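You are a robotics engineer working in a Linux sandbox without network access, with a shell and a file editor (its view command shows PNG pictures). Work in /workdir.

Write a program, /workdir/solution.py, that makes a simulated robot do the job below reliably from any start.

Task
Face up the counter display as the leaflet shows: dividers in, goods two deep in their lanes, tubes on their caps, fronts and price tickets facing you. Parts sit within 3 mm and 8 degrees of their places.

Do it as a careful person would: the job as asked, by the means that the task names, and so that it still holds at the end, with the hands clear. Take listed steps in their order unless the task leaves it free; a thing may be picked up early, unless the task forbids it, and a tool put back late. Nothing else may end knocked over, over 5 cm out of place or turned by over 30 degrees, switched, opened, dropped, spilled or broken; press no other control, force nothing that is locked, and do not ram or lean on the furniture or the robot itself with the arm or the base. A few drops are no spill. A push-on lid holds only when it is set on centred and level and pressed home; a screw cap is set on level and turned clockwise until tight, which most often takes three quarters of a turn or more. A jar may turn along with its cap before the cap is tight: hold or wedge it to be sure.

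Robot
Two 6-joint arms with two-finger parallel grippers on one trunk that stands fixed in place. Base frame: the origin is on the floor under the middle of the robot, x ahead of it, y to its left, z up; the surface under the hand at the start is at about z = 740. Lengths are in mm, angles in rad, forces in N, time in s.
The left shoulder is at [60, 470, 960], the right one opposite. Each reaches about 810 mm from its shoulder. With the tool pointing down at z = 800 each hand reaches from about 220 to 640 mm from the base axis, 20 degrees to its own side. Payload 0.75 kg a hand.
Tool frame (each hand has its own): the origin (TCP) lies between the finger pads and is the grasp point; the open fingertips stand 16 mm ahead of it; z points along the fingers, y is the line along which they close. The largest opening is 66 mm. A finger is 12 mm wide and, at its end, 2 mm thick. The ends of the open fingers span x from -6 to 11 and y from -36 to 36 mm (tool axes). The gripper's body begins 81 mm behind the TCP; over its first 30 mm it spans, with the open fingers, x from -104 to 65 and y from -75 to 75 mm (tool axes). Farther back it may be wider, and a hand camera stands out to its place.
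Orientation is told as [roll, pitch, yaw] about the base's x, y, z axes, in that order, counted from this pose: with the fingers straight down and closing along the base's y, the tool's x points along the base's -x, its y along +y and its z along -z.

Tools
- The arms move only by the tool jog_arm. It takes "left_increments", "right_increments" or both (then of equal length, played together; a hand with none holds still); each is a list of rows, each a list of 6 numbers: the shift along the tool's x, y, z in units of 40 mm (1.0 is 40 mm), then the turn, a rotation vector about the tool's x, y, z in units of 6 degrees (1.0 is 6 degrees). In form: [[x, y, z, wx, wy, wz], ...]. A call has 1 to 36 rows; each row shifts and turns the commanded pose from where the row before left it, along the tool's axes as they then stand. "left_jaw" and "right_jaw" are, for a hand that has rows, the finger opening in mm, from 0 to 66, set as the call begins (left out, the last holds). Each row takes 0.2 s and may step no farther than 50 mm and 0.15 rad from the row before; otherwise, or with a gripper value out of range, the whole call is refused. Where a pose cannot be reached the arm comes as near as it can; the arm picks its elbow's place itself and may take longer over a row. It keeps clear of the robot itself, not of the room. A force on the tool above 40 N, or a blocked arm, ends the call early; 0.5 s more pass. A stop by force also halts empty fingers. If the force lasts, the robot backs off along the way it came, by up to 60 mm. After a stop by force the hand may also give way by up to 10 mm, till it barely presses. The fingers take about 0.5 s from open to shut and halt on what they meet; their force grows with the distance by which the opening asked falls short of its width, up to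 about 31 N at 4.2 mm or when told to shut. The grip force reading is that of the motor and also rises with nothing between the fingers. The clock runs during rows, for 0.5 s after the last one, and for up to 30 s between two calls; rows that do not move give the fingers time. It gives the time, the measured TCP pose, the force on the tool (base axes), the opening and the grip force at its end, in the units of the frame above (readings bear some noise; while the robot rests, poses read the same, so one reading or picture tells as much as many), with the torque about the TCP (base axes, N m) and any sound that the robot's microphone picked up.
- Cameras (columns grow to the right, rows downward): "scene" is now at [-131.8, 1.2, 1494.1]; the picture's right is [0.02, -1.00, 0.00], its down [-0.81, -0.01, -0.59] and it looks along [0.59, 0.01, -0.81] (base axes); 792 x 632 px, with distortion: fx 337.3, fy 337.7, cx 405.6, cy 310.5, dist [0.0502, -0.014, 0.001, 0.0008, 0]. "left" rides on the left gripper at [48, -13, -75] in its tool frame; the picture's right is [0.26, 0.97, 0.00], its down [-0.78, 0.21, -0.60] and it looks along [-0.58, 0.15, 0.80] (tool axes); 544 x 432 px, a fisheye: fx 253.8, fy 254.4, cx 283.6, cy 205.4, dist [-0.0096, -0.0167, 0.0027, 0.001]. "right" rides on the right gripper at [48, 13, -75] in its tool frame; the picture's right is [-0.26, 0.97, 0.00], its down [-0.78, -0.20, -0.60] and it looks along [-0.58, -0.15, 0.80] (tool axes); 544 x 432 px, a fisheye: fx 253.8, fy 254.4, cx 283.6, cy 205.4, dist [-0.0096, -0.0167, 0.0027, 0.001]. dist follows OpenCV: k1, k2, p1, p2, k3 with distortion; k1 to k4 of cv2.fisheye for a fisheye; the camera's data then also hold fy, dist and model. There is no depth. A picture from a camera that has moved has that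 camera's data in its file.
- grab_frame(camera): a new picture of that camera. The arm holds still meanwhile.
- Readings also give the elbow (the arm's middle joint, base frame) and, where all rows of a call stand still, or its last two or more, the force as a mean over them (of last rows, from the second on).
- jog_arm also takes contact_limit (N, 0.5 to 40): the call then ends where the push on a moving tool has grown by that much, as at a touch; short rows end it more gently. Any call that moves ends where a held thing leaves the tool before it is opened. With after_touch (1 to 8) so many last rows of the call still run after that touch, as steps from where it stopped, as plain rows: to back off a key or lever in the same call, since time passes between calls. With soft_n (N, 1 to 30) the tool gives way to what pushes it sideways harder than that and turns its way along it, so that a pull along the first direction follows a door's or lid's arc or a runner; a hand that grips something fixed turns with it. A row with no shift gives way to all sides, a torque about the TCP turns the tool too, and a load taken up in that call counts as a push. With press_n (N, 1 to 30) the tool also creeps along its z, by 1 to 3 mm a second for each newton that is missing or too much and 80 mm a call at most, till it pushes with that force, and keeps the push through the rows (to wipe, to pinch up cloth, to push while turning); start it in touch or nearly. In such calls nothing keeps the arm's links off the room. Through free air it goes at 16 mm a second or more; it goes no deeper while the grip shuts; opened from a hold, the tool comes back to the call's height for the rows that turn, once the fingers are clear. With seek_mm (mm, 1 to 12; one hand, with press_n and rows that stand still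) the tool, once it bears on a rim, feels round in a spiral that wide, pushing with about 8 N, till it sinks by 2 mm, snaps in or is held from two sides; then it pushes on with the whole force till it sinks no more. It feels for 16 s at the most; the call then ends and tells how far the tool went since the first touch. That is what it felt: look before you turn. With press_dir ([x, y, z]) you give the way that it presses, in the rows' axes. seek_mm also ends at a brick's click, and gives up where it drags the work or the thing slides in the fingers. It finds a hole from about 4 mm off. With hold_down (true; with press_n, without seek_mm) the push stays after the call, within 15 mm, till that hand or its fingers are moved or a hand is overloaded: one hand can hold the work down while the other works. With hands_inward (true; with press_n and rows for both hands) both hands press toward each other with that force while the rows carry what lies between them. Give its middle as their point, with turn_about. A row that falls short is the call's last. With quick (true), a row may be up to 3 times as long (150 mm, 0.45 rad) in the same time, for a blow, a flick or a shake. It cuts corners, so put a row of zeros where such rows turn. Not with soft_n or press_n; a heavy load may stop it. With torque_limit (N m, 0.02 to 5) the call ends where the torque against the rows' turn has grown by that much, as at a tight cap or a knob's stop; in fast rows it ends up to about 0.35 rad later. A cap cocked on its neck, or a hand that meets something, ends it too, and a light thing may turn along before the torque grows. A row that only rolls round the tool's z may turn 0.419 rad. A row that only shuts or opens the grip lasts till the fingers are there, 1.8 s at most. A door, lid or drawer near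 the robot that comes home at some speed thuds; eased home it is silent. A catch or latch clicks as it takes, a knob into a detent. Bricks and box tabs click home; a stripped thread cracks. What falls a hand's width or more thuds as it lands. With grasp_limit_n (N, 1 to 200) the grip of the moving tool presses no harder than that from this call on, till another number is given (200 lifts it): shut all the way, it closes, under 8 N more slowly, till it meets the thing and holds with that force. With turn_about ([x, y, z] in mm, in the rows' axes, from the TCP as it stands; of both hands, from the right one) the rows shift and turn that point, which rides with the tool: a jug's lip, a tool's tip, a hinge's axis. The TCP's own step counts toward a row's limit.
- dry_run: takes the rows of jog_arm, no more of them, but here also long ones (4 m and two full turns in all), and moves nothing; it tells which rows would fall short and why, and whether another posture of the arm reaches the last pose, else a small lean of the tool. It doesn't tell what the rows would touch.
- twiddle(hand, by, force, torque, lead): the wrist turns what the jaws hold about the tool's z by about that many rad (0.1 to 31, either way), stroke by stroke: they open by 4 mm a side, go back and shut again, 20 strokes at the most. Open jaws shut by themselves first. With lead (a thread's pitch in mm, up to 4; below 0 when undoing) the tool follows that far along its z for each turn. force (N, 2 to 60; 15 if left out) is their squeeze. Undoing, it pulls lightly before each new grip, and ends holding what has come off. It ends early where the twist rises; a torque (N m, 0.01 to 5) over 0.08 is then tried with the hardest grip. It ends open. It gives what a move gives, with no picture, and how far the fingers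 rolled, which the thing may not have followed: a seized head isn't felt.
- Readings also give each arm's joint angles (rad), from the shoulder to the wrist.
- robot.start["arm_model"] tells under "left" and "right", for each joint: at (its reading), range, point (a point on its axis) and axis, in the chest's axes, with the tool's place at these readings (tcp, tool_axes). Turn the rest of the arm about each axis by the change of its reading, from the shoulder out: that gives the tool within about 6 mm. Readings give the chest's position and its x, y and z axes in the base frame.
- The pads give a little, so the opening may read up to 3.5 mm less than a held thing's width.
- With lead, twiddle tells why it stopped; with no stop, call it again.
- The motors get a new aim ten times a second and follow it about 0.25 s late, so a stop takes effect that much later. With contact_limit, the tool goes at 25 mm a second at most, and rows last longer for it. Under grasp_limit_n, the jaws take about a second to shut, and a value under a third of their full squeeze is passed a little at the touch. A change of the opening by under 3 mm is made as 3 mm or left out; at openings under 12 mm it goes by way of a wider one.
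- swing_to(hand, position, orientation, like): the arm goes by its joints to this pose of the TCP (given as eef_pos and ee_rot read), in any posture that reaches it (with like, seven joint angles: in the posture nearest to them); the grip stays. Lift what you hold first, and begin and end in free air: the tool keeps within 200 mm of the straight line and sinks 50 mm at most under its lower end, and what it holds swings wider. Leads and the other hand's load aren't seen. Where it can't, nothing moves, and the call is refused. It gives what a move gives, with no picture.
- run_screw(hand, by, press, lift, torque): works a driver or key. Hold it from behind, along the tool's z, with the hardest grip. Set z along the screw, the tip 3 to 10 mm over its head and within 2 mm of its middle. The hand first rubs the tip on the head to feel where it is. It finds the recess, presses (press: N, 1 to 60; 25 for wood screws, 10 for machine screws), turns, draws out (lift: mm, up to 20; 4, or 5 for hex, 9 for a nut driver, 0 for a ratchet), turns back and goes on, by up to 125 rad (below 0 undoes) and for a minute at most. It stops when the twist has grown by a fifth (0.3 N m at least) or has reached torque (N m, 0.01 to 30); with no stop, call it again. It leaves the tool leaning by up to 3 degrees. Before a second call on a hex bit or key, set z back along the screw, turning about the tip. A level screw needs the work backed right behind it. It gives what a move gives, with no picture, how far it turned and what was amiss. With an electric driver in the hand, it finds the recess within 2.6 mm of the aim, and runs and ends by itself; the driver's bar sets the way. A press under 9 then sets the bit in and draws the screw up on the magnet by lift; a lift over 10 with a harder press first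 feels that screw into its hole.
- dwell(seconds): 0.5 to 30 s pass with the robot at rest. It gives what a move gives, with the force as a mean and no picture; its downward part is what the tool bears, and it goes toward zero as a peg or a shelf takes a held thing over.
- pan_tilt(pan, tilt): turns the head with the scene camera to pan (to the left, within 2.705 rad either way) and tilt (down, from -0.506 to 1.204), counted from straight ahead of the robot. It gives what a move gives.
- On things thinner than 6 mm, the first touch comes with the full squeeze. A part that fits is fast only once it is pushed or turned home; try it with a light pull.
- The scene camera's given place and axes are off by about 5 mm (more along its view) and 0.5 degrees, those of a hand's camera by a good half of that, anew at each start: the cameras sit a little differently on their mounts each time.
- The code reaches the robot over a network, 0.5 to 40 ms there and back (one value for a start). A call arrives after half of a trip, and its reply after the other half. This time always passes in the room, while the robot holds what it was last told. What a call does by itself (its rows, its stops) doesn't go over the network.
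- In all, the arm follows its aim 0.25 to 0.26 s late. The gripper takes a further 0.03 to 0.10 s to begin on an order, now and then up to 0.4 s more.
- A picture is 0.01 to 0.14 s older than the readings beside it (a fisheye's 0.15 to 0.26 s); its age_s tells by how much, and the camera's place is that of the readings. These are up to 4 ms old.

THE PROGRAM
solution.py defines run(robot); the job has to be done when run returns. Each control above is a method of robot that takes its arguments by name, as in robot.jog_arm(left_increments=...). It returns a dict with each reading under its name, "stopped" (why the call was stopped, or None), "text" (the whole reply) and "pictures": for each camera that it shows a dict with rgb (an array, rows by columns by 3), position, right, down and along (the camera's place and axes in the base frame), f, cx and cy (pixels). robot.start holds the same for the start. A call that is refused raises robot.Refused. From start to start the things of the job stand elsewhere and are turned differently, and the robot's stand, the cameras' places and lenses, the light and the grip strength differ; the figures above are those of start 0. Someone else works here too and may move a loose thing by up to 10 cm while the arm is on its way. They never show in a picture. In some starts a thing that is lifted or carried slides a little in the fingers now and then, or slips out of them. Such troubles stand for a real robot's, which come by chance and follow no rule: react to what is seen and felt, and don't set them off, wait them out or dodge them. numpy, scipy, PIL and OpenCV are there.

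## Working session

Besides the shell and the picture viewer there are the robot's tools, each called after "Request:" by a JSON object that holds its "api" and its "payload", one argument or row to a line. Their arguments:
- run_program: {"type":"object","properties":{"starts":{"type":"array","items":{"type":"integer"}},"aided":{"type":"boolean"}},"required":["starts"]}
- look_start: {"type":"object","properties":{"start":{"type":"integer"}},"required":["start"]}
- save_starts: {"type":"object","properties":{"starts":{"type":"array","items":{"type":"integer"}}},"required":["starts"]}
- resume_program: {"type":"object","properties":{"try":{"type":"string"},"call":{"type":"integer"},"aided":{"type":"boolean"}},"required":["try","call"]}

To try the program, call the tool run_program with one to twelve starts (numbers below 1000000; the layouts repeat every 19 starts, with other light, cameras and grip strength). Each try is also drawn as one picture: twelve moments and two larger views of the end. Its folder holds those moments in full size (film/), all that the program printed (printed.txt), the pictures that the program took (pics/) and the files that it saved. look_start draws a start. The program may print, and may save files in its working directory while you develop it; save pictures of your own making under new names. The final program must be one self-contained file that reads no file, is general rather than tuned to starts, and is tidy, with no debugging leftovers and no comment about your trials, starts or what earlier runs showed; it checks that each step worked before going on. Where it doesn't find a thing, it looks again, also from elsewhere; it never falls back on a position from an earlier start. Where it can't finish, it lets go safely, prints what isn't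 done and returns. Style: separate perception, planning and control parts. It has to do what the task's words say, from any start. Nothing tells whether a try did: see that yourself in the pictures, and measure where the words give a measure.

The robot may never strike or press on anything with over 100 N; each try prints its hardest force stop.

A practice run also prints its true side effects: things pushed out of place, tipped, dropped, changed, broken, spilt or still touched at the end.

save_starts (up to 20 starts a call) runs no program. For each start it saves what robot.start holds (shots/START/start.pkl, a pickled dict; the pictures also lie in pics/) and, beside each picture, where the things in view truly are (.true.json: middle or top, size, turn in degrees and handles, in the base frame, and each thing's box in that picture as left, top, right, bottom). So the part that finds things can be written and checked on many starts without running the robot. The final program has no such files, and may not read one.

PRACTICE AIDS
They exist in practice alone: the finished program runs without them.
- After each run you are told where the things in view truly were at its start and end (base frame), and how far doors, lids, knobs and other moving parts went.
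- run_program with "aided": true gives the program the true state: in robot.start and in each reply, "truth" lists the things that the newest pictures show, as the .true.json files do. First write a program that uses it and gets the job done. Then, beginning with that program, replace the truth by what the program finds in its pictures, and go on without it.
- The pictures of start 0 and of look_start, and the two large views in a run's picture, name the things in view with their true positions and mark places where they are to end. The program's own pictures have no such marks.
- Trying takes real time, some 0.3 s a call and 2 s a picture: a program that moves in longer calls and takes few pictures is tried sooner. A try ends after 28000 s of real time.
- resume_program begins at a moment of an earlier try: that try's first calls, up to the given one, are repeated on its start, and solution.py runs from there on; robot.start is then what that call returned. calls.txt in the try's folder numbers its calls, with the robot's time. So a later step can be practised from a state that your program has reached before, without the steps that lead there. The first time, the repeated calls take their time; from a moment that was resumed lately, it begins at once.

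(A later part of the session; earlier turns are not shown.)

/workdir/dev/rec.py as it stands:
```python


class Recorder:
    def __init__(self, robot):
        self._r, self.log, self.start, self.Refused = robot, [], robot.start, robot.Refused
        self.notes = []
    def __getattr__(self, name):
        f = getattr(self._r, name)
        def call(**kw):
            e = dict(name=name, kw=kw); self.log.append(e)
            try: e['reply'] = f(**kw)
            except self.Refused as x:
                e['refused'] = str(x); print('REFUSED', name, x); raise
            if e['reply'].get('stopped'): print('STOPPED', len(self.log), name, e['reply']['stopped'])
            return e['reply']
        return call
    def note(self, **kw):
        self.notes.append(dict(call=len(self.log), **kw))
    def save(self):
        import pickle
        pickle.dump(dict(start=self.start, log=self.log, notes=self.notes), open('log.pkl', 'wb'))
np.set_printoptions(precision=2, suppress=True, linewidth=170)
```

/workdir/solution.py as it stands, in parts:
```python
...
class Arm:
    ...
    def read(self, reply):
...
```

```bash
cd /workdir && cat src/g_arm.py src/h_rig.py
```

```text
# ======================================================================
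# Control: one arm
# ======================================================================

SAG_PER_TORQUE = np.array([0.0, 2.85, 1.55, 11.0, 5.0, 0.0]) * 1e-3
SAG_PER_LOAD = np.array([0.0, 10.0, 8.0, 10.0, 10.0, 0.0]) * 1e-3
PLAY = np.array([3.0, 8.5, 6.0, 3.8, 3.8, 3.6]) * 1e-3
PLAY_PER_TORQUE = np.array([0.0, 1.4, 0.7, 0.0, 0.0, 0.0]) * 1e-3
SCATTER = np.array([0.7, 1.6, 1.8, 1.2, 1.5, 1.2]) * 1e-3
JOINT_SETS = np.array(list(itertools.product((0.0, 1.0), repeat=6))[1:])
MISS_WEIGHT = np.array([1.0, 1.0, 0.3, 22.0, 22.0, 40.0])
SHOULDER = np.eye(6)[1]
LEAST_BEND = 0.068


class Trouble(Exception):
    """A step did not work as planned."""


class FellShort(Trouble):
    """An arm came to rest before the end of its rows, without having met anything."""


class Slipped(Trouble):
    """What a hand held has left its grip."""


def off_straight(last, aims):
    """The aims, changed so that the wrist keeps off its straight posture or steps across it in one row."""
    def bent(aim, angle):
        return np.r_[aim[:4], np.copysign(max(abs(angle), LEAST_BEND), angle), aim[5]]

    for aim in aims:
        if aim[4] * last[4] < 0:
            middle = last + (aim - last) * last[4] / (last[4] - aim[4])
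            yield from (bent(middle, np.copysign(0, end[4])) for end in (last, aim))
        last = bent(aim, aim[4])
        yield last


class Arm:
    """Moves one arm through true postures, leading its motors by their errors, sag and friction."""

    def __init__(self, robot, sense):
        self.robot, self.sense = robot, sense
        self.hand, self.model = sense.name, sense.model
        self.drift, self.aim = np.zeros(6), None
        self.read(robot.start)

    @property
    def q(self):
        return self.sense.q

    @property
    def pose(self):
        return self.sense.body.pose

    def read(self, reply):
        turned = Rotation.from_euler("xyz", reply[f"{self.hand}_ee_rot"]).as_matrix()
        self.reading = pose(turned @ TOOL_DOWN, reply[f"{self.hand}_eef_pos"])
        self.gap = float(reply[f"{self.hand}_finger_gap"])
        q = np.delete(np.array(reply[f"{self.hand}_joint angles"], float), 2)
        weight = np.array([1, 1, 1, 120, 120, 120])[:, None]
        slope = self.model.jacobian(q) * weight
        miss = difference(self.reading, self.model.tool(q)) * weight[:, 0]
        self.sense.motors = q + np.linalg.solve(slope.T @ slope + 3000 * np.eye(6), slope.T @ miss)
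        self.sense.body.shape = hand_shape(round(self.gap))
        self.sense.update()
        if reply.get("stopped"):
            self.aim = None
            raise (Slipped if "left the tool" in reply["stopped"] else Trouble)(f"the {self.hand} arm was stopped: {reply['stopped']}")
        if "out of reach" in reply["text"]:
            self.aim = None
            raise FellShort(f"the {self.hand} arm did not get there")

    def sag(self, q):
        """How far the joints rest beyond their aim in the middle of their play."""
        own, loaded = self.model.torques(q), self.model.torques(q, self.sense.payload)
        return SAG_PER_TORQUE * own + SAG_PER_LOAD * (loaded - own) + self.drift

    def play(self, q):
        """How far an aim may stray either way before friction lets the joint follow."""
        return PLAY + PLAY_PER_TORQUE * np.abs(self.model.torques(q, self.sense.payload))

    def rest(self):
        """The present aim; after a stop it is set anew where the motors are."""
        if self.aim is None:
            with suppress(Trouble):
                self.swing(self.sense.motors - self.sag(self.sense.motors))
        return self.sense.motors if self.aim is None else self.aim

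    def strain(self):
        """How far the tool is held above the height at which its aim would leave it in free air."""
        motors = self.sense.motors
        return (self.model.tool(motors) - self.model.tool(self.rest() + self.sag(motors)))[2, 3]

    def jog(self, aims, **options):
        """Send motor aims as rows of tool increments, and give the arm time to settle."""
        rows, self.aim = [], self.rest()
        for aim in off_straight(self.aim, aims + 2 * aims[-1:]):
            for count in itertools.count(1):
                poses = self.model.tool(np.linspace(self.aim, aim, count + 1))
                steps = inverse(poses[:-1]) @ poses[1:]
                steps = np.c_[steps[:, :3, 3], turn_vector(steps[:, :3, :3])]
                if np.all(np.linalg.norm(steps.reshape(-1, 2, 3), axis=2) < (48, 0.145)):
                    break
            rows += (steps / np.repeat([40, 6 * DEG], 3)).tolist()
            self.aim = aim
        for first in range(0, len(rows), 36):
            self.read(self.robot.jog_arm(**{f"{self.hand}_increments": rows[first:first + 36]}, **options))

    def swing(self, aim):
        goal = self.model.tool(aim)
        try:
            reply = self.robot.swing_to(
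                hand=self.hand, position=goal[:3, 3].tolist(), like=np.insert(aim, 2, 0).tolist(),
                orientation=Rotation.from_matrix(goal[:3, :3] @ TOOL_DOWN).as_euler("xyz").tolist())
        except self.robot.Refused as refusal:
            raise Trouble(f"the {self.hand} arm cannot go there: {refusal}") from None
        self.aim = aim
        self.read(reply)

    def follow(self, postures):
        """Pass through postures, one a row, and rest in the middle of the joints' play."""
        rest = self.rest()
        offset = rest - self.sense.motors + self.sag(self.sense.motors)
        start, aims, way = self.sense.motors, [], np.zeros(6)
        last = start.copy()
        for q in map(self.sense.motors_for, postures):
            moves = np.abs(q - last) > 8e-4
            way[moves], last[moves] = np.sign(q - last)[moves], q[moves]
            middle = q - self.sag(q) + offset * np.exp(-np.linalg.norm(q - start) / 0.06)
            if not aims:
                aims.append(rest + way * self.play(q))
            aims.append(middle + way * self.play(q))
        self.jog(aims + [aims[-1], middle])
        return np.abs(way) * (self.sense.motors - q)

    def slide(self, *poses, step=8.0):
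        """Move the tool along straight lines through poses."""
        path = [self.q]
        for goal in poses:
            line = self.model.line(path[-1], goal, step)
            if line is None:
                raise Trouble(f"the {self.hand} arm cannot follow a straight line there")
            path += list(line)
        self.follow(path[1:])

    def travel(self, postures):
        """Go straight from posture to posture."""
        for goal in postures:
            start = self.q
            tools = self.model.tool(np.linspace(start, goal, 20))
            steps = inverse(tools[:-1]) @ tools[1:]
            count = 2 + int(max(np.linalg.norm(steps[:, :3, 3], axis=1).sum() / 35,
                                np.linalg.norm(turn_vector(steps[:, :3, :3]), axis=1).sum() / 0.11,
                                np.abs(goal - start).max() / 0.15))
            part = np.arange(1, count + 1) / count
            miss = self.follow(start + (part - np.sin(2 * np.pi * part) / 20)[:, None] * (goal - start))
            self.drift += 0.08 * np.clip(miss, -0.02, 0.02)

    def miss(self, goal, point, height=0.0):
        """How far a point of the tool is from where the goal pose has it, and what each joint does to that.

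        With a height, the point is to hover that high, such that the shoulder alone would lower it there.
        """
        at = transform(self.pose, point)
        slope = self.model.jacobian(self.q, at)
        miss, mix = np.r_[transform(goal, point) - at, difference(goal, self.pose)[3:]], np.eye(6)
        if height:
            mix[:, 2] = -slope[:, 1] / slope[2, 1]
            mix[2, 2] = 1
        mix *= MISS_WEIGHT[:, None]
        return mix @ miss + height * MISS_WEIGHT * np.eye(6)[2], mix @ slope

    def trim(self, goal, point, within, height=0.0, tries=8):
        """Edge toward a goal, each time with the few joints that promise to end nearest."""
        for _ in range(tries):
            miss, slope = self.miss(goal, point, height)
            if np.linalg.norm(miss) < within:
                break
            slopes = slope * JOINT_SETS[:, None, :]
            steps = np.linalg.solve(np.swapaxes(slopes, 1, 2) @ slopes + 300 * np.eye(6), (miss @ slopes)[..., None])[..., 0]
            left = np.sum((steps @ slope.T - miss) ** 2, 1) + np.sum((slopes * SCATTER) ** 2, (1, 2))
            step = 0.85 * steps[np.argmin(left)]
            middle = self.rest() + step
            self.jog([middle + 0.85 * np.sign(step) * self.play(self.q)] * 2 + [middle])

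    def lower(self, distance, point):
        """Lower a point of the tool, or raise it, with the shoulder alone."""
        step = -distance / self.model.jacobian(self.q, transform(self.pose, point))[2, 1] * SHOULDER
        start, lead = self.rest(), np.sign(step) * self.play(self.q)
        self.jog(list(np.linspace(start, start + step, 2 + int(abs(distance) / 3)) + lead) + [start + step + lead, start + step])

    def set_jaw(self, gap):
        self.jog([self.rest()] * 2, **{f"{self.hand}_jaw": float(gap)})


# ======================================================================
# Control: travelling and looking
# ======================================================================

PARK = np.array([-0.6, -0.6, 1.9, 0.0, 1.5, 0.0])
HEAD_POSES = ((0.0, 0.9), (0.25, 0.8), (-0.25, 0.8), (0.0, 1.05))
SEARCH_POINTS = ((290, 120), (290, -120), (110, 300), (110, -300), (-60, 150), (-60, -150), (330, 350), (330, -350),
                 (20, 480), (20, -480), (160, 0))
LOOKS_AROUND = 4


class Rig:
    """Both arms and all cameras: takes the arms through free air and keeps the scene up to date."""

    def __init__(self, robot):
        self.robot, self.rng = robot, np.random.default_rng(0)
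        self.scene = Scene()
        self.finder, self.planner = Finder(self.scene), Planner(self.scene, self.rng)
        self.arms = {sense.name: Arm(robot, sense) for sense in self.scene.hands}
        self.head = None
        self.search_points = itertools.cycle(SEARCH_POINTS)
        for hand, arm in self.arms.items():
            arm.sense.find_mount(robot.start["pictures"][hand], arm.reading)

    def other(self, arm):
        return next(other for other in self.arms.values() if other is not arm)

    def mover(self, arm, but=()):
        held = [thing for thing in self.scene.things if thing.carrier is arm.sense.body]
        load = (held[0].kind.cloud, held[0].local) if held else ()
        return Mover(arm.model, self.scene.bodies(but=[*held, *but]) + self.other(arm).sense.bodies(), arm.gap, *load)

    def route(self, arm, goal):
        """A free way to a posture; it passes above all things if both its ends are that high."""
        mover = self.mover(arm)
        high = replace(mover, bodies=mover.bodies + [Body(ANY_THING, self.scene.table.pose)])
        for option in ([high] if high.clearance(np.array([arm.q, goal])).min() > 15 else []) + [mover]:
            route = option.route(arm.q, goal, self.rng)
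            if route is not None:
                return route
        raise Trouble(f"the {arm.hand} arm finds no free way")

    def go(self, arm, q):
        """Travel to a posture, with the other arm out of the way."""
        self.park(self.other(arm))
        self.travel(arm, q)

    def post_watcher(self, arm, thing, visit):
        """Send the other hand to where it can watch a visit; gives its sense, or None if there is no such place."""
        other = self.other(arm)
        q = self.planner.lookout(other.sense, arm.sense, thing, visit)
        if q is not None:
            with suppress(Trouble):
                self.travel(other, q)
                return other.sense
            self.park(other)
        return None

    def park(self, *arms):
        for arm in arms or self.arms.values():
            if np.abs(arm.q - PARK).max() > 0.15:
                self.travel(arm, PARK)

    def travel(self, arm, q):
        for _ in range(3):
            with suppress(FellShort):
                return arm.travel(self.route(arm, q))
        raise Trouble(f"the {arm.hand} arm does not get there")

    def withdraw(self, arm):
        """Draw a hand back or up from among the things, along the roomiest straight line."""
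        back = -arm.pose[:3, 2]
        tools = [shifted(arm.pose, length * unit(way)) for length in (90, 45) for way in (back, 2 * back + UP, back + 2 * UP, UP)]
        tool = self.mover(arm).roomiest(arm.q, tools)
        if tool is not None:
            with suppress(Trouble):
                arm.slide(tool)

    def picture(self, camera):
        return View(self.robot.grab_frame(camera=camera)["pictures"][camera])

    def look(self, sense, **options):
        """Learn from a new picture; gives for each body that should show how well it does."""
        arms = [body for hand in self.scene.hands if hand is not sense for body in hand.bodies()]
        return self.finder.look(sense, self.picture(sense.name), arms, **options)

    def inspect(self, point, distance=280.0, azimuth=None, suspects=()):
        """Look at a point from above all things, with the hand that gets there most easily."""
        for arm in sorted(self.arms.values(), key=lambda arm: np.linalg.norm(arm.pose[:2, 3] - point[:2])):
            q = self.planner.vantage(arm.sense, point, distance, azimuth)
            if q is not None:
                with suppress(Trouble):
                    self.go(arm, q)
                    return self.look(arm.sense, thorough=True, suspects=suspects)
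        return {}

    def survey(self):
        """Find the display, let each hand learn its errors there, and take stock of the table."""
        self.park()
        for pan, tilt in HEAD_POSES:
            self.robot.pan_tilt(pan=pan, tilt=tilt)
            view = self.picture("scene")
            self.head = HeadSense(view, self.scene.belief)
            if self.finder.find_display(self.head, view):
                break
        else:
            raise Trouble("the display is not to be seen")
        for arm in self.arms.values():
            q = self.planner.vantage(arm.sense, transform(self.scene.display.pose, (100, 0, 30)), 330)
            if q is not None:
                self.go(arm, q)
                self.look(arm.sense)
        self.finder.look(self.head, view, thorough=True)
        self.head.learns = False

    def find_all(self):
        """Look from one place after another until every thing is found, and which way it faces is clear."""
        for _ in range(len(STOCK) * LOOKS_AROUND):
            unsure = [thing for thing in self.scene.things if thing.place is None and not is_sure(thing)
                      and thing.looks < LOOKS_AROUND + thing.missing * len(SEARCH_POINTS)]
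            if not unsure:
                break
            thing = min(unsure, key=lambda thing: (
                thing.missing, min(np.linalg.norm(thing.centre - arm.pose[:3, 3]) for arm in self.arms.values())))
            count, thing.looks = thing.looks, thing.looks + 1
            if not thing.missing:
                self.inspect(thing.centre, 280, yaw_of(thing.pose) + np.pi * count if 0 < count < 3 else None, [thing])
            elif count == 0:
                self.park()
                self.look(self.head, thorough=True)
            elif count < LOOKS_AROUND and thing.pose[2, 3] > 0:
                self.inspect(thing.centre, 330, (count - 2) * 1.2)
            else:
                self.inspect(transform(self.scene.display.pose, (*next(self.search_points), 60)), 330)
```

```bash
cd /workdir && cat src/i_carry.py src/j_job.py
```

```text
# ======================================================================
# Control: picking and placing
# ======================================================================

APPROACH, HOVER, FIRM = 12.0, 3.5, 3.0
MOST_SLIDE = 11.0
EMPTY_GAP = 1.0
PUSH_GAP, PUSH_HEIGHT = 16.0, 43.0


class Carry:
    """One hop, carried out. Whatever happens, it ends with the hand empty and drawn back.

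    visit is the end of the hop that is being worked on, goal is where the thing is to be let go, slack is the
    arm's strain in free air just above there, and watcher is the other hand's sense while that looks on.
    """

    def __init__(self, rig, hop):
        self.rig, self.scene, self.hop = rig, rig.scene, hop
        self.arm, self.thing = rig.arms[hop.source.arm.hand], hop.thing
        self.visit, self.goal, self.slack, self.watcher = hop.source, None, 0.0, None
        self.missing = [thing.missing for thing in self.scene.things]

    @property
    def holds(self):
        return self.thing.carrier is not None and self.arm.gap > EMPTY_GAP

    @property
    def foot(self):
        return self.thing.local[:3, 3]

    def run(self):
        source = self.hop.source
        way_back = replace(self.hop, place=self.thing.place, target=replace(source, pose=source.pose @ standing(0, 0, 0, source.twist)))
        try:
            self.pick()
            self.deliver(self.hop)
        except Trouble as trouble:
            self.rig.planner.shunned.append(self.visit)
            if self.holds and not isinstance(trouble, Slipped):
                with suppress(Trouble):
                    self.deliver(way_back)
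            self.let_go()
            raise

    def deliver(self, hop):
        """Take the thing to a hop's target and put it down; the rest of the way is planned anew whenever it has slid."""
        for _ in range(3):
            onward, grip = self.rig.planner.onward(hop, self.arm.q), inverse(self.thing.local)
            if onward is None:
                self.visit = hop.target
                raise Trouble(f"there is nowhere to put the {self.thing.kind.name}")
            self.visit, gate = onward.target, onward.target.postures[GATE]
            if self.watcher is None or np.abs(gate - self.arm.q).max() > 0.2:
                self.watcher = None
                self.rig.go(self.arm, gate)
                self.watcher = self.rig.post_watcher(self.arm, self.thing, self.visit)
                self.look()
            if np.linalg.norm(difference(inverse(self.thing.local), grip) * np.repeat([1, 100], 3)) < 3:
                break
        self.put(onward.place)

    def let_go(self):
        """Set down what the hand still holds right where it is, note where it may be, and draw back."""
        arm, thing = self.arm, self.thing
        with suppress(Trouble):
            self.slack = arm.strain()
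            while self.holds and self.pressure() < 2 * FIRM and thing.spot[2] > self.scene.table.pose[2, 3] - 15:
                arm.slide(shifted(arm.pose, -12 * UP))
        if thing.carrier is not None:
            near = [visit.pose for visit in (self.hop.source, self.visit) if np.linalg.norm(visit.pose[:2, 3] - thing.pose[:2, 3]) < 30]
            ground = near[0][2, 3] if near else self.scene.table.pose[2, 3]
            self.scene.leave(thing, arm.sense, standing(*thing.pose[:2, 3], ground, yaw_of(thing.pose)), None)
            thing.confirmed = False
        if EMPTY_GAP < arm.gap < self.hop.grasp.gap - 3:
            with suppress(Trouble):
                arm.set_jaw(self.hop.grasp.gap)
        self.rig.withdraw(arm)

    def look(self):
        """Look with the hand's own camera, which sees too little of a held thing to find it anew, and with the watcher's."""
        thing = self.thing
        self.rig.look(self.arm.sense, suspects=[thing] * (self.watcher is thing.carrier is None))
        if self.watcher:
            if thing.carrier:
                self.scene.belief.loosen(thing, 0.7 * freedom(thing))
            self.rig.look(self.watcher, suspects=[thing])

    def confirm(self):
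        """Look whether the thing still stands where the hop begins, and nothing has come into the way or gone astray."""
        self.look()
        moved = difference(self.thing.pose, self.visit.pose)
        if self.thing.missing or np.linalg.norm(moved[:3]) > 8 or np.linalg.norm(moved[3:]) > 0.17:
            raise Trouble(f"the {self.thing.kind.name} has moved")
        if any(thing.missing and not missing for thing, missing in zip(self.scene.things, self.missing)):
            raise Trouble("something has been moved")
        line = self.arm.model.line(self.arm.q, self.grasp_pose())
        if line is None or self.rig.mover(self.arm, but=[self.thing]).clearance(line).min() < 1:
            raise Trouble(f"something is in the way to the {self.thing.kind.name}")

    def grasp_pose(self, back=0.0):
        return self.thing.pose @ standing(0, 0, 0, self.hop.source.twist) @ self.hop.grasp.pose @ pose(None, (0, 0, -back))

    def pick(self):
        arm, thing, grasp, source = self.arm, self.thing, self.hop.grasp, self.hop.source
        gap = WIDE_OPEN if source.twist else grasp.gap
        if arm.gap > gap + 2:
            arm.set_jaw(gap)
        self.rig.go(arm, source.postures[OUTSIDE])
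        if arm.gap < gap - 2:
            arm.set_jaw(gap)
        self.rig.look(self.rig.head)
        self.confirm()
        arm.slide(self.grasp_pose(36))
        self.confirm()
        arm.trim(self.grasp_pose(36), TCP, 2.0, tries=3)
        arm.slide(self.grasp_pose())
        arm.trim(self.grasp_pose(), TCP, 1.3, tries=3)
        arm.set_jaw(0)
        if arm.gap < EMPTY_GAP or abs(arm.gap - grasp.width) > 5:
            thing.place, thing.confirmed, thing.looks = None, False, 0
            arm.set_jaw(gap)
            raise Trouble(f"the fingers did not close on the {thing.kind.name}")
        self.scene.take(thing, arm.sense, grasp, source.twist)
        arm.slide(*stations(arm.pose, source.lift)[[ABOVE, GATE]])

    def holding_pose(self, up=0.0):
        """The tool's pose at which the thing, as it sits in the fingers, is so high over its goal."""
        return shifted(self.goal.pose, up * UP) @ inverse(self.thing.local)

    def height(self):
        return self.thing.pose[2, 3] - self.goal.pose[2, 3]

    def most_height(self):
        """How high the corner of the thing's foot is that is farthest over its goal."""
        points = self.thing.shape.points
        points = points[points[:, 2] < 0.1]
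        return (transform(self.thing.pose, points) - transform(self.goal.pose, points))[:, 2].max()

    def pressure(self):
        """By how many mm the arm's aim lies below what the thing rests on."""
        return self.arm.strain() - self.slack

    def descend(self, up):
        """Bring the thing to a height over its goal, if the hand has room for that."""
        arm = self.arm
        line = arm.model.line(arm.q, self.holding_pose(up))
        if line is None or replace(self.rig.mover(arm), load=None).clearance(line[-1])[0] < 0:
            raise Trouble(f"the {self.thing.kind.name} has slid too far in the fingers")
        arm.slide(self.holding_pose(up), step=4)

    def touch_down(self):
        """Lower the thing with the shoulder until it rests on something."""
        for _ in range(5):
            self.arm.lower(max(self.height(), 1) + FIRM + 1, self.foot)
            if self.pressure() > FIRM:
                return
        raise Trouble(f"the {self.thing.kind.name} meets no ground")

    def hover(self, up):
        """Hold the thing just over a height above its goal, so that the shoulder alone can lower it there."""
        arm = self.arm
        for _ in range(4):
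            if self.pressure() > FIRM and self.height() < up + HOVER + 2:
                arm.lower(self.height() - up - HOVER - self.pressure(), self.foot)
            arm.trim(self.holding_pose(up), self.foot, 0.7, HOVER)
            self.look()
            if np.linalg.norm(arm.miss(self.holding_pose(up), self.foot, HOVER)[0]) < 1:
                break

    def set_down(self, exactly):
        """Stand the thing on its goal. With no one watching, the first touch tells how far it has slid in the fingers."""
        arm, thing = self.arm, self.thing
        self.descend(HOVER)
        if not (exactly and self.watcher):
            self.touch_down()
            thing.local = inverse(arm.pose) @ shifted(thing.pose, -min(self.height(), MOST_SLIDE) * UP)
        for _ in range(3 * exactly):
            self.hover(0)
            self.touch_down()
            if np.linalg.norm(thing.pose[:2, 3] - self.goal.pose[:2, 3]) < 1.2:
                break
        if exactly and self.height() > MOST_SLIDE / 2:
            raise Trouble(f"the {thing.kind.name} comes to rest too high")

    def insert(self, depth):
        """Lower the thing so deep into a groove or slot, with both its ends."""
        arm, thing = self.arm, self.thing
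        for _ in range(5):
            self.descend(depth + HOVER)
            self.hover(depth)
            arm.lower(self.height() - depth + 3, self.foot)
            arm.slide(self.goal.pose @ pose(None, -2.5 * UP) @ inverse(thing.local), step=2.5)
            self.look()
            if self.most_height() < depth * (0.5 if self.watcher else 0.7):
                return
            arm.lower(self.height() - depth - HOVER - max(self.pressure(), 0) - 3, self.foot)
        raise Trouble(f"the {thing.kind.name} does not go in")

    def put(self, place):
        arm, thing, visit = self.arm, self.thing, self.visit
        self.goal = Body(thing.shape, visit.pose)
        self.goal.hand_over(self.scene.display)
        depth = sunk_depth(self.goal.local[:3, 3])
        try:
            arm.slide(self.holding_pose(visit.lift), self.holding_pose(depth + APPROACH))
            self.slack = arm.strain()
            self.look()
            if depth:
                self.insert(depth)
            else:
                self.set_down(place is not None)
        except Trouble as trouble:
            if self.holds and not isinstance(trouble, Slipped):
                arm.slide(*stations(arm.pose, visit.lift - max(self.height(), 0))[[ABOVE, GATE]])
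            raise
        rest = self.goal.pose if depth else shifted(self.goal.pose, (thing.pose - self.goal.pose)[:3, 3] * [1, 1, 0])
        self.scene.leave(thing, arm.sense, rest, place)
        if place and thing.kind in TICKETS:
            arm.set_jaw(PUSH_GAP)
            self.straighten()
        else:
            arm.set_jaw(self.hop.grasp.gap)
        for _ in range(2):
            arm.slide(arm.pose @ pose(None, (0, 0, -STANDOFF / 2)))
            self.look()

    def straighten(self):
        """Push a leaning ticket upright with the near fingertip, so that it drops into its slot."""
        arm, thing = self.arm, self.thing
        leans = np.arange(15, 36, 3) * DEG
        for tip in (-2.0, -0.5, 1.0):
            seat = self.scene.where(thing.place)
            tools = (seat @ pose(turn_y(-leans), (tip, 0, PUSH_HEIGHT))
                     @ pose(None, (PUSH_GAP / 2, 0, -TICKET_PINCH_Z)) @ self.hop.grasp.pose)
            tool = self.rig.mover(arm, but=[thing]).roomiest(arm.q, tools)
            if tool is None:
                raise Trouble(f"the {thing.kind.name} cannot be pushed upright")
            arm.slide(tool, step=3)
            self.scene.settle(thing, seat, 2)
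            self.look()
            off = inverse(seat) @ thing.pose
            if not self.watcher or off[2, 3] < 2.5 and off[0, 2] > -0.08:
                break


# ======================================================================
# The job
# ======================================================================

STEPS = sorted({place.step for place in PLACES})
MOST_HOPS = 70
TOLERANCES = (1.6, 1.8, 2.1, 2.4, 2.7)


class Job:
    """The leaflet's steps, one after another. astray lists the things that have to be set into their places anew."""

    def __init__(self, robot):
        self.rig = Rig(robot)
        self.scene, self.planner = self.rig.scene, self.rig.planner
        self.astray, self.attempts, self.hops = [], [], 0

    def empty_places(self, step):
        return [place for place in PLACES if place.step <= step and all(thing.place is not place for thing in self.scene.things)]

    def open_jobs(self, step):
        """Pairs of a thing and a place, for the earliest step with empty places."""
        empty = self.empty_places(step)
        return [(thing, place) for place in empty if place.step == empty[0].step
                for thing in self.scene.things if thing.kind is place.kind and thing.place is None and not thing.missing]

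    def next_hop(self, step):
        while self.astray:
            thing = self.astray[0]
            hop = thing.place and self.planner.next_hop([(thing, thing.place)])
            if not hop or hop.thing is thing:
                self.astray.pop(0)
            if hop:
                return hop
        jobs = self.open_jobs(step)
        return self.planner.next_hop(jobs) if jobs else None

    def judge(self, thing, tolerance):
        """Mark a placed thing that sits badly, unless it has been set there many times."""
        if (thing.place and thing not in self.astray and self.attempts.count(thing.place) <= len(TOLERANCES)
                and not self.scene.sits_well(thing, tolerance)):
            self.astray.append(thing)

    def fill(self, step):
        """Carry things until the places of a step are filled, or no way is found."""
        while self.hops < MOST_HOPS:
            self.rig.find_all()
            hop = self.next_hop(step)
            if hop is None:
                break
            self.hops += 1
            try:
                Carry(self.rig, hop).run()
            except Trouble as trouble:
                print(f"Trying anew, for {trouble}.")
            if hop.thing.place:
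                self.judge(hop.thing, TOLERANCES[min(self.attempts.count(hop.thing.place), len(TOLERANCES) - 1)])
                self.attempts.append(hop.thing.place)

    def check(self, step):
        """Look at the display from two sides; tells whether all that belongs there by now sits well."""
        placed = [thing for thing in self.scene.things if thing.place]
        middle = transform(self.scene.display.pose, (140, 0, 60))
        looks = [self.rig.inspect(middle, 300, azimuth) for azimuth in (-0.7, 0.7)]
        for thing in placed:
            if max((seen[thing] for seen in looks if thing in seen), default=1) < BARELY_SEEN and thing.place.step == step:
                thing.place, thing.confirmed, thing.looks = None, False, 0
            self.judge(thing, TOLERANCES[-1])
        return not self.astray and not self.empty_places(step)

    def work(self):
        self.rig.survey()
        for step in STEPS:
            for _ in range(3):
                self.fill(step)
                if self.check(step):
                    break
                for thing in self.scene.things:
                    thing.looks = 0
            if self.empty_places(step):
                return

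    def report(self):
        faults = [f"{place.name} has no {place.kind.name}" for place in self.empty_places(STEPS[-1])]
        faults += [f"the {thing.kind.name} in {thing.place.name} is out of line"
                   for thing in self.scene.things if thing.place and not self.scene.sits_well(thing)]
        print("Not done: " + "; ".join(faults) + "." if faults else "The display is faced up.")


def run(robot):
    job = Job(robot)
    for part in (job.work, job.rig.park):
        try:
            part()
        except Trouble as trouble:
            print(f"Giving up, for {trouble}.")
    job.report()
```

```bash
cd /workdir && cat dev/bx.sh dev/spy.py dev/tickets.py dev/lib.py dev/q.py dev/an10.py
```

```text
#!/bin/bash
cd /workdir; cat src/*.py dev/rec.py "${@/#/dev/}" > solution.py


import time, traceback, builtins
SPY = open('spy.txt', 'w')
MOST_CALLS = 1500
class Budget(BaseException): pass
def print(*a, loud=False):
    builtins.print(*a, file=SPY, flush=True)
    if loud or not str(a[0]).startswith(('  ', 'HOP')): builtins.print(*[str(x)[:700 if 'CRASH' in a else 150] for x in a])
def fm(v, k=1): return ' '.join('%.1f' % (x * k) for x in v)
def last(robot): return next((e['reply'] for e in robot.log[::-1] if 't' in e.get('reply', {})), robot.start)
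def short(b): return ''.join(w[0] for w in b.kind.name.split()) if isinstance(b, Thing) else 'D'
def describe(sc, hop):
    g = hop.grasp.pose; z = g[:3, 2]; goal = inverse(sc.display.pose) @ hop.target.pose
    return '%-18s %s -> %-16s (%4.0f %4.0f %4.0f) %s h%3.0f tilt %2.0f az %3.0f lift %.0f tw %.0f lean %.0f cost %.1f' % (hop.thing.kind.name, np.round(hop.thing.pose[:2, 3]), hop.place.name if hop.place else 'spot', *goal[:2, 3], yaw_of(goal) / DEG, hop.source.arm.hand[0], g[2, 3], np.arccos(-z[2]) / DEG, np.arctan2(-g[0, 1], g[1, 1]) / DEG % 180, hop.source.lift, hop.source.twist / DEG, tilt_of(goal) / DEG, hop.cost)
def truth_of(robot, scene, thing):
    """true foot (display frame), yaw, tilt"""
    if 'truth' not in robot.start: return None
    b = [t for t in robot.start['truth'] if t['name'] == 'blue price ticket'][0]['centre']; origin = np.array([b[0], 50 * round((b[1] - 42.5) / 50), 740])
    truth = next((e['reply']['truth'] for e in robot.log[::-1] if e['name'] == 'grab_frame' and 'truth' in e.get('reply', {})), [])
    mine = transform(inverse(scene.display.pose), thing.centre); tr = [t for t in truth if t['name'] == thing.kind.name]
    if not tr: return None
    t = min(tr, key=lambda t: np.linalg.norm(t['centre'] - origin - mine)); yaw = (t['yaw'] + 90) * DEG
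    return t['centre'] - origin + 1.4 * thing.kind.round * np.array([np.cos(yaw), np.sin(yaw), 0]), yaw, t['tilt']
def truth_error(robot, scene, thing):
    t = truth_of(robot, scene, thing)
    if t is None: return ''
    local = inverse(scene.display.pose) @ thing.pose
    return 'err %s yaw %.1f tilt %s/%.1f' % (fm(transform(local, thing.shape.centre) - t[0]), wrap(yaw_of(local) - t[1], thing.kind.period) / DEG, t[2], tilt_of(thing.pose) / DEG)
def placed_text(robot, scene, thing):
    off = inverse(scene.where(thing.place)) @ thing.pose; t = truth_of(robot, scene, thing)
    text = 'believed %s %.0f/%.0f' % (fm(off[:3, 3]), wrap(yaw_of(off), thing.kind.period) / DEG, tilt_of(off) / DEG)
    if t: text += ' true %s %.0f/%s' % (fm(t[0] - transform(thing.place.local, thing.shape.centre)), wrap(t[1], thing.kind.period) / DEG, t[2])
    return text
def spy(robot, job):
    rig, scene = job.rig, job.scene; look = rig.finder.look; state = dict(focus=None, troubles=0, hops=0)
    def watched(sense, view, *a, **k):
        if len(robot.log) > MOST_CALLS: raise Budget
        t0 = time.time(); before = sense.body.pose; was = [(t.missing, t.centre, t.pose) for t in scene.things]; seen = look(sense, view, *a, **k); d = difference(sense.body.pose, before); f = state['focus']
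        robot.note(kind='pic', hand=sense.name, camera=view.pose, gain=view.gain, tool=sense.body.pose, gap=rig.arms[sense.name].gap if sense.name in SIDES else 0, arms={a.hand: (a.q, a.gap) for a in rig.arms.values()}, display=scene.display.pose, things=[(t.kind.name, t.pose, t.missing) for t in scene.things], seen={scene.things.index(b) if b in scene.things else -1: v for b, v in seen.items()})
        extra = ''
        if f is not None and sense.name != 'scene':
            extra = truth_error(robot, scene, f) + ' at %s' % fm((inverse(scene.display.pose) @ f.pose)[:3, 3])
            if f.carrier is not None:
                g = state['grasp']; e = difference(f.local, inverse(g.pose)); extra += ' in hand %s|%s' % (fm(transform(f.local, g.pose[:3, 3])), fm(e[3:], 1 / DEG))
        for t, (m, c, p) in zip(scene.things, was):
            if not m and np.linalg.norm(difference(p, t.pose)[3:]) > .5: extra += ' [%s TURN %.0f]' % (short(t), np.linalg.norm(difference(p, t.pose)[3:]) / DEG)
            if t.missing != m and (len(robot.log) > 30 or t.missing): extra += ' [%s %s]' % (short(t), 'LOST' if t.missing else 'found')
            elif not m and np.linalg.norm(t.centre - c) > 5: extra += ' [%s JUMP %.0f]' % (short(t), np.linalg.norm(t.centre - c))
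        print('  #%d %s d %.1f/%.1f [%s] %s %.1fs' % (len(robot.log), sense.name[0], np.linalg.norm(d[:3]), np.linalg.norm(d[3:]) / DEG, ' '.join('%s%s%.0f' % ('*' if b is f else '', short(b), 100 * v) for b, v in seen.items() if b is f or v < .5 or b is scene.display), extra, time.time() - t0))
        return seen
    rig.finder.look = watched
    run, pick, touch, check = Carry.run, Carry.pick, Carry.touch_down, Job.check
    def my_run(c):
        state.update(focus=c.thing, grasp=c.hop.grasp, hops=state['hops'] + 1)
        print('HOP #%d t=%.0f' % (len(robot.log), last(robot)['t']), describe(scene, c.hop)); robot.note(kind='hop', text=describe(scene, c.hop))
        try: run(c)
        except Trouble as e:
            print('  TROUBLE #%d' % len(robot.log), e); state['troubles'] += 1
            if state['troubles'] > 10: raise Budget
            raise
        finally: state['focus'] = None
        if c.thing.place: print('  PLACED', placed_text(robot, scene, c.thing))
        elif c.hop.place: print('  DIVERTED')
    def my_pick(c):
        pick(c); print('  holds: gap %.1f (width %.1f) grip %.1f' % (c.arm.gap, c.hop.grasp.width, last(robot)[c.arm.hand + '_grasp_force']))
    def my_touch(c):
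        n, p = len(robot.log), c.pressure(); touch(c); print('  touch: pressure %.1f -> %.1f in %d, height %.1f off %s' % (p, c.pressure(), len(robot.log) - n, c.height(), fm(c.thing.pose[:2, 3] - c.goal.pose[:2, 3])))
    post = rig.post_watcher
    def my_post(arm, thing, visit):
        t0 = time.time(); w = post(arm, thing, visit)
        if w is None: print('  NO WATCHER')
        else:
            e = (w.body.pose @ w.mount)[:3, 3] - transform(visit.pose, thing.shape.centre)
            print('  watcher far %.0f az %.0f elev %.0f across %.2f' % (np.linalg.norm(e), np.arctan2(-e[1], -e[0]) / DEG, np.arcsin(unit(e)[2]) / DEG, abs(unit(e) @ visit.arm.tool(visit.postures[GRIP])[:3, 1])))
        return w
    rig.post_watcher = my_post
    def my_check(j, step):
        ok = check(j, step); print('  CHECK step', step, ok)
        for t in sorted([t for t in scene.things if t.place and (t.place.step == step or step == 4)], key=lambda t: PLACES.index(t.place)): print('   ', t.place.name, placed_text(robot, scene, t))
        return ok
    Carry.run, Carry.pick, Carry.touch_down, Job.check = my_run, my_pick, my_touch, my_check
    return state
_run, _init = run, Job.__init__
def run(robot):
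    robot = Recorder(robot); t0 = time.time(); states = []
    def init(job, r): _init(job, r); states.append(spy(robot, job))
    Job.__init__ = init
    try: _run(robot)
    except Budget: print('BUDGET')
    except Exception: print('CRASH', traceback.format_exc()[-700:])
    finally:
        print('END calls %d hops %d t %.0f real %.0f cpu %.0f' % (len(robot.log), states[0]['hops'], last(robot)['t'], time.time() - t0, time.process_time())); robot.save()
STEPS = [4]
Job.empty_places = lambda j, step: [p for p in PLACES if p.step == 4 and all(t.place is not p for t in j.scene.things)]
_bodies = Scene.bodies
def _virtual(sc):
    if not hasattr(sc, 'ghosts'): sc.ghosts = [Body(p.kind.shape, p.local, sc.display) for p in PLACES if p.step == 3]
    return sc.ghosts
Scene.bodies = lambda sc, but=(): _bodies(sc, but) + _virtual(sc)
Scene.present = lambda sc, but=(): _bodies(sc, [*but] + [t for t in sc.things if t.missing])
_outlook = Planner.outlook
Planner.outlook = lambda p, filled, waiting: _outlook(p, filled | {q for q in PLACES if q.step == 3}, waiting)
MOST_CALLS = 450
import glob, pickle, json, time, os
for _f in sorted(glob.glob('/workdir/src/*.py')): exec(compile(open(_f).read(), _f, 'exec'))
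np.set_printoptions(precision=2, suppress=True, linewidth=170)
def load(run):
    return pickle.load(open(glob.glob(f'/workdir/runs/{run:03d}_*')[0]+'/log.pkl','rb')) if isinstance(run,int) else pickle.load(open(run+'/log.pkl','rb'))
def tile(ims,name,n=3):
    ims=list(ims)
    while len(ims)%n: ims.append(np.zeros_like(ims[0]))
    cv2.imwrite('/workdir/v/'+name,np.vstack([np.hstack(ims[i:i+n]) for i in range(0,len(ims),n)]))
def overlay(view,sets,scale=2):
    im=cv2.resize(np.clip(view.rgb[:,:,::-1]*view.gain[::-1],0,255).astype(np.uint8),None,fx=scale,fy=scale,interpolation=cv2.INTER_CUBIC)
    for e in sets:
        px=view.pixels(transform(e.body.pose,e.points))
        for i,p in enumerate(px):
            c=(0,255,255)
            if e.found is not None:
                r=abs((p-e.found[i])@e.normals[i]); c=(0,220,0) if r<1.2*e.noise[i] and e.weight[i]>.3 else (0,0,255) if e.weight[i]>.3 else (255,0,255)
            cv2.circle(im,tuple(np.rint(((p+.5)*scale-.5)*8).astype(int)),8,c,-1,cv2.LINE_AA,3)
    return im
def show(view,tracked,bodies,scale=2,reach=2):
    sets=[expected_edges(view,b,bodies) for b in tracked]
    for e in sets: match_edges(view,e,reach*e.noise)
    return overlay(view,sets,scale)
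def read_pose(r,h): return pose(Rotation.from_euler('xyz',r[h+'_ee_rot']).as_matrix()@TOOL_DOWN,r[h+'_eef_pos'])
def upright(view,at,fov=60,size=(260,400),im=None):
    eye=view.pose[:3,3]; z=unit(np.array(at)-eye); x=unit(np.cross(z,UP)); y=np.cross(z,x); f=size[1]/2/np.tan(fov*DEG/2)
    u,v=np.meshgrid(np.arange(size[0])-size[0]/2,np.arange(size[1])-size[1]/2)
    px=view.pixels(eye+u[...,None]*x+v[...,None]*y+f*z)
    return np.clip(view.sample(px)[:,:,::-1],0,255).astype(np.uint8).copy()
fm=lambda v,k=1:' '.join('%6.1f'%(x*k) for x in v)
exec(open('/workdir/dev/truth.py').read())
def replay(L,call):
    n=[n for n in L['notes'] if n['kind']=='pic' and n['call']==call][0]
    v=View(L['log'][call-1]['reply']['pictures'][n['hand']]); v.pose=n['camera']; v.gain=n['gain']
    B=[Body(DISPLAY,n['display'])]+[Body(KINDS[k].shape,p) for k,p,m in n['things'] if not m]
    al=B+[Body(TABLE,n['display'])]+([Body(hand_shape(round(n['gap'])),n['tool'])] if n['hand']!='scene' else [])
    for h,(q,g) in n.get('arms',{}).items():
        if h!=n['hand']: al=[Kinematics(h).body(q),Body(hand_shape(round(g)),Kinematics(h).tool(q))]+al
    return v,B,al
def pics(run,calls,n=3,scale=1,name='a.png',dots=True):
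    L=load(run); ims=[]
    for c in calls:
        v,B,al=replay(L,c); im=show(v,B if dots else [],al,scale); im=cv2.resize(im,(int(544*scale),int(432*scale))); cv2.putText(im,str(c),(4,22),0,.7,(0,255,255),2); ims.append(im)
    tile(ims,name,n)
def calls(run,a,b):
    L=load(run)
    for i in range(a,b+1):
        e=L['log'][i-1]; r=e.get('reply',{}); h=e['kw'].get('hand') or e['kw'].get('camera') or [k for k in e['kw'] if 'incr' in k][0].split('_')[0]
        if e['name']=='grab_frame': print(i,'pic'); continue
        if not r: print(i,e); continue
        print(i,e['name'][:5],h[0],len(e['kw'].get(h+'_increments',[])),e['kw'].get(h+'_jaw',''),'pos',fm(r[h+'_eef_pos']),'rot',fm(r[h+'_ee_rot'],57.3),'F',fm(r[h+'_force']),'gap',r[h+'_finger_gap'],r[h+'_grasp_force'],r['stopped'] or '',r.get('sound',''))
def truth_at(L,call):
    tr=[]
    for e in L['log'][:call][::-1]:
        if 'reply' in e and e['name']=='grab_frame': return e['reply']['truth']
def single(L,call,name,near,spread=3,fix=None):
    v,B,al=replay(L,call); D=B[0]; b=min([b for b in B if b.shape is KINDS[name].shape],key=lambda b:np.linalg.norm((inverse(D.pose)@b.pose)[:2,3]-near[:2]))
    c0=v.pose; b0=D.pose@standing(*near); hand=al[-1]; m=inverse(c0)@hand.pose
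    if fix: fix(B)
    def place(x): v.pose=nudged(c0,x[:6]); hand.local=v.pose@m; b.local=nudged(b0,x[6:])
    f=align([(v,[D,b],al)],place,np.diag(np.r_[1.5,1.5,1.5,.005,.005,.005,RESTING*spread]**2),0,(2,1,.4,0,0))
    return f,v,b,D,al
def plot(series,size=(320,260),title=''):
    im=np.full((size[1],size[0],3),255,np.uint8); P=np.vstack([np.c_[x,y] for x,y in series]); lo,hi=P.min(0),P.max(0); sp=np.maximum(hi-lo,1e-6); lo=lo-.08*sp; sp=sp*1.16
    to=lambda p:np.rint(np.c_[(p[:,0]-lo[0])/sp[0]*size[0],size[1]-(p[:,1]-lo[1])/sp[1]*size[1]]).astype(np.int32)
    for k in (0,1):
        st=10**np.floor(np.log10(sp[k]/3)); st*=[1,2,5][int(np.searchsorted([2,5],sp[k]/3/st))]
        for v in np.arange(np.ceil(lo[k]/st),(lo[k]+sp[k])/st)*st:
            p=np.array([lo,lo+sp]); p[:,k]=v; a,b=to(p); cv2.line(im,tuple(a),tuple(b),(220,220,220)); cv2.putText(im,'%g'%round(v,4),(int(a[0])+1,int(a[1])-2),0,.35,(90,90,90))
    for (x,y),c in zip(series,[(200,0,0),(0,0,220),(0,150,0),(0,140,220),(160,0,160),(0,0,0)]*5):
        p=to(np.c_[x,y]); cv2.polylines(im,[p],False,c,1,cv2.LINE_AA)
        for q in p: cv2.circle(im,tuple(q),2,c,-1)
    cv2.putText(im,title,(60,14),0,.5,(0,0,0)); cv2.rectangle(im,(0,0),size,(0,0,0)); return im
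def frames(s):
    L=load(glob.glob('/workdir/runs/01[45]_start%d'%s)[0]); return L,[(e['kw']['camera'],e['reply']) for e in L['log'] if e['name']=='grab_frame']
def events(run,thr=3):
    """truth changes of things that are far from both hands"""
    L=load('/workdir/runs/'+run); prev={}; tcp={h:np.array(L['start'][h+'_eef_pos']) for h in SIDES}; gap={h:66 for h in SIDES}; jaw=dict(gap); last=[]
    known=[dict(t) for t in L['start']['truth']]
    for i,e in enumerate(L['log'],1):
        r=e.get('reply',{})
        for h in SIDES:
            if h+'_eef_pos' in r: tcp[h]=np.array(r[h+'_eef_pos'])
            jaw[h]=e['kw'].get(h+'_jaw',jaw[h])
        if r.get('sound'): print(i,'SOUND',r['sound'])
        todo=[]; free=list(known)
        for t in r.get('truth',[]):
            m=[k for k in free if k['name']==t['name'] and np.linalg.norm(np.subtract(k['centre'],t['centre']))<thr and abs(k['tilt']-t['tilt'])<4 and abs(wrap(k['yaw']-t['yaw'],360))<5]
            if m: free=[k for k in free if k is not m[0]]
            else: todo.append(t)
        for t in todo:
            m=[k for k in free if k['name']==t['name']]
            if not m: known.append(dict(t)); continue
            k=min(m,key=lambda k:np.linalg.norm(np.subtract(k['centre'],t['centre']))-1e3*k.get('held',0))
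            held=any(jaw[h]==0 and np.linalg.norm(tcp[h]-t['centre'])<115 for h in SIDES)
            if not held and not k.get('held'): print(i,e['name'][:4],t['name'],k['centre'],k['yaw'],k['tilt'],'->',t['centre'],t['yaw'],t['tilt'],'| tcp',*[np.round(tcp[h]) for h in SIDES])
            k.update(t); k['held']=held
    return L
import sys; exec(open('/workdir/dev/lib.py').read()); exec(sys.argv[1])
import re,sys,glob
for f in sorted(glob.glob('/workdir/runs/%s_start*/spy.txt'%sys.argv[1])):
    print('==',f.split('/')[-2])
    for h in open(f).read().split('HOP ')[1:]:
        L=h.split('\n'); 
        if 'ticket' in L[0] and len(sys.argv)<3: continue
        held=[l for l in L if 'in hand' in l]
        out=[]
        for l in held[:3]:
            m=re.search(r'err (\S+) (\S+) (\S+) yaw (\S+) tilt (\S+)/(\S+) .*in hand (\S+) (\S+) ([^|]+)\|(\S+) (\S+) (\S+)',l)
            if m: v=list(map(float,m.groups())); out.append(v)
        odd=any(abs(v[2])>2.5 or abs(v[4]-v[5])>2.5 or abs(v[8])>2.5 or abs(v[0])>3.5 or abs(v[1])>3.5 for v in out) or 'TROUBLE' in h or 'JUMP' in h.split('CHECK')[0]
        if odd:
            print(L[0][:125])
            for l in L[1:]:
                if 'CHECK' in l: break
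                if 'in hand' in l or 'TROUBLE' in l or 'PLACED' in l or 'touch' in l or 'JUMP' in l or 'LOST' in l: print('  ',re.sub(r' d [0-9.]+/[0-9.]+| [0-9.]+s$','',re.sub(r'\[D[^*\]]*(\*[a-z0-9]+)?[^]]*\]',r'\1',l))[:150])
```

```bash
cd /workdir && dev/bx.sh spy.py tickets.py && python -c "import ast;ast.parse(open('solution.py').read())"
```

```text
(no output)
```

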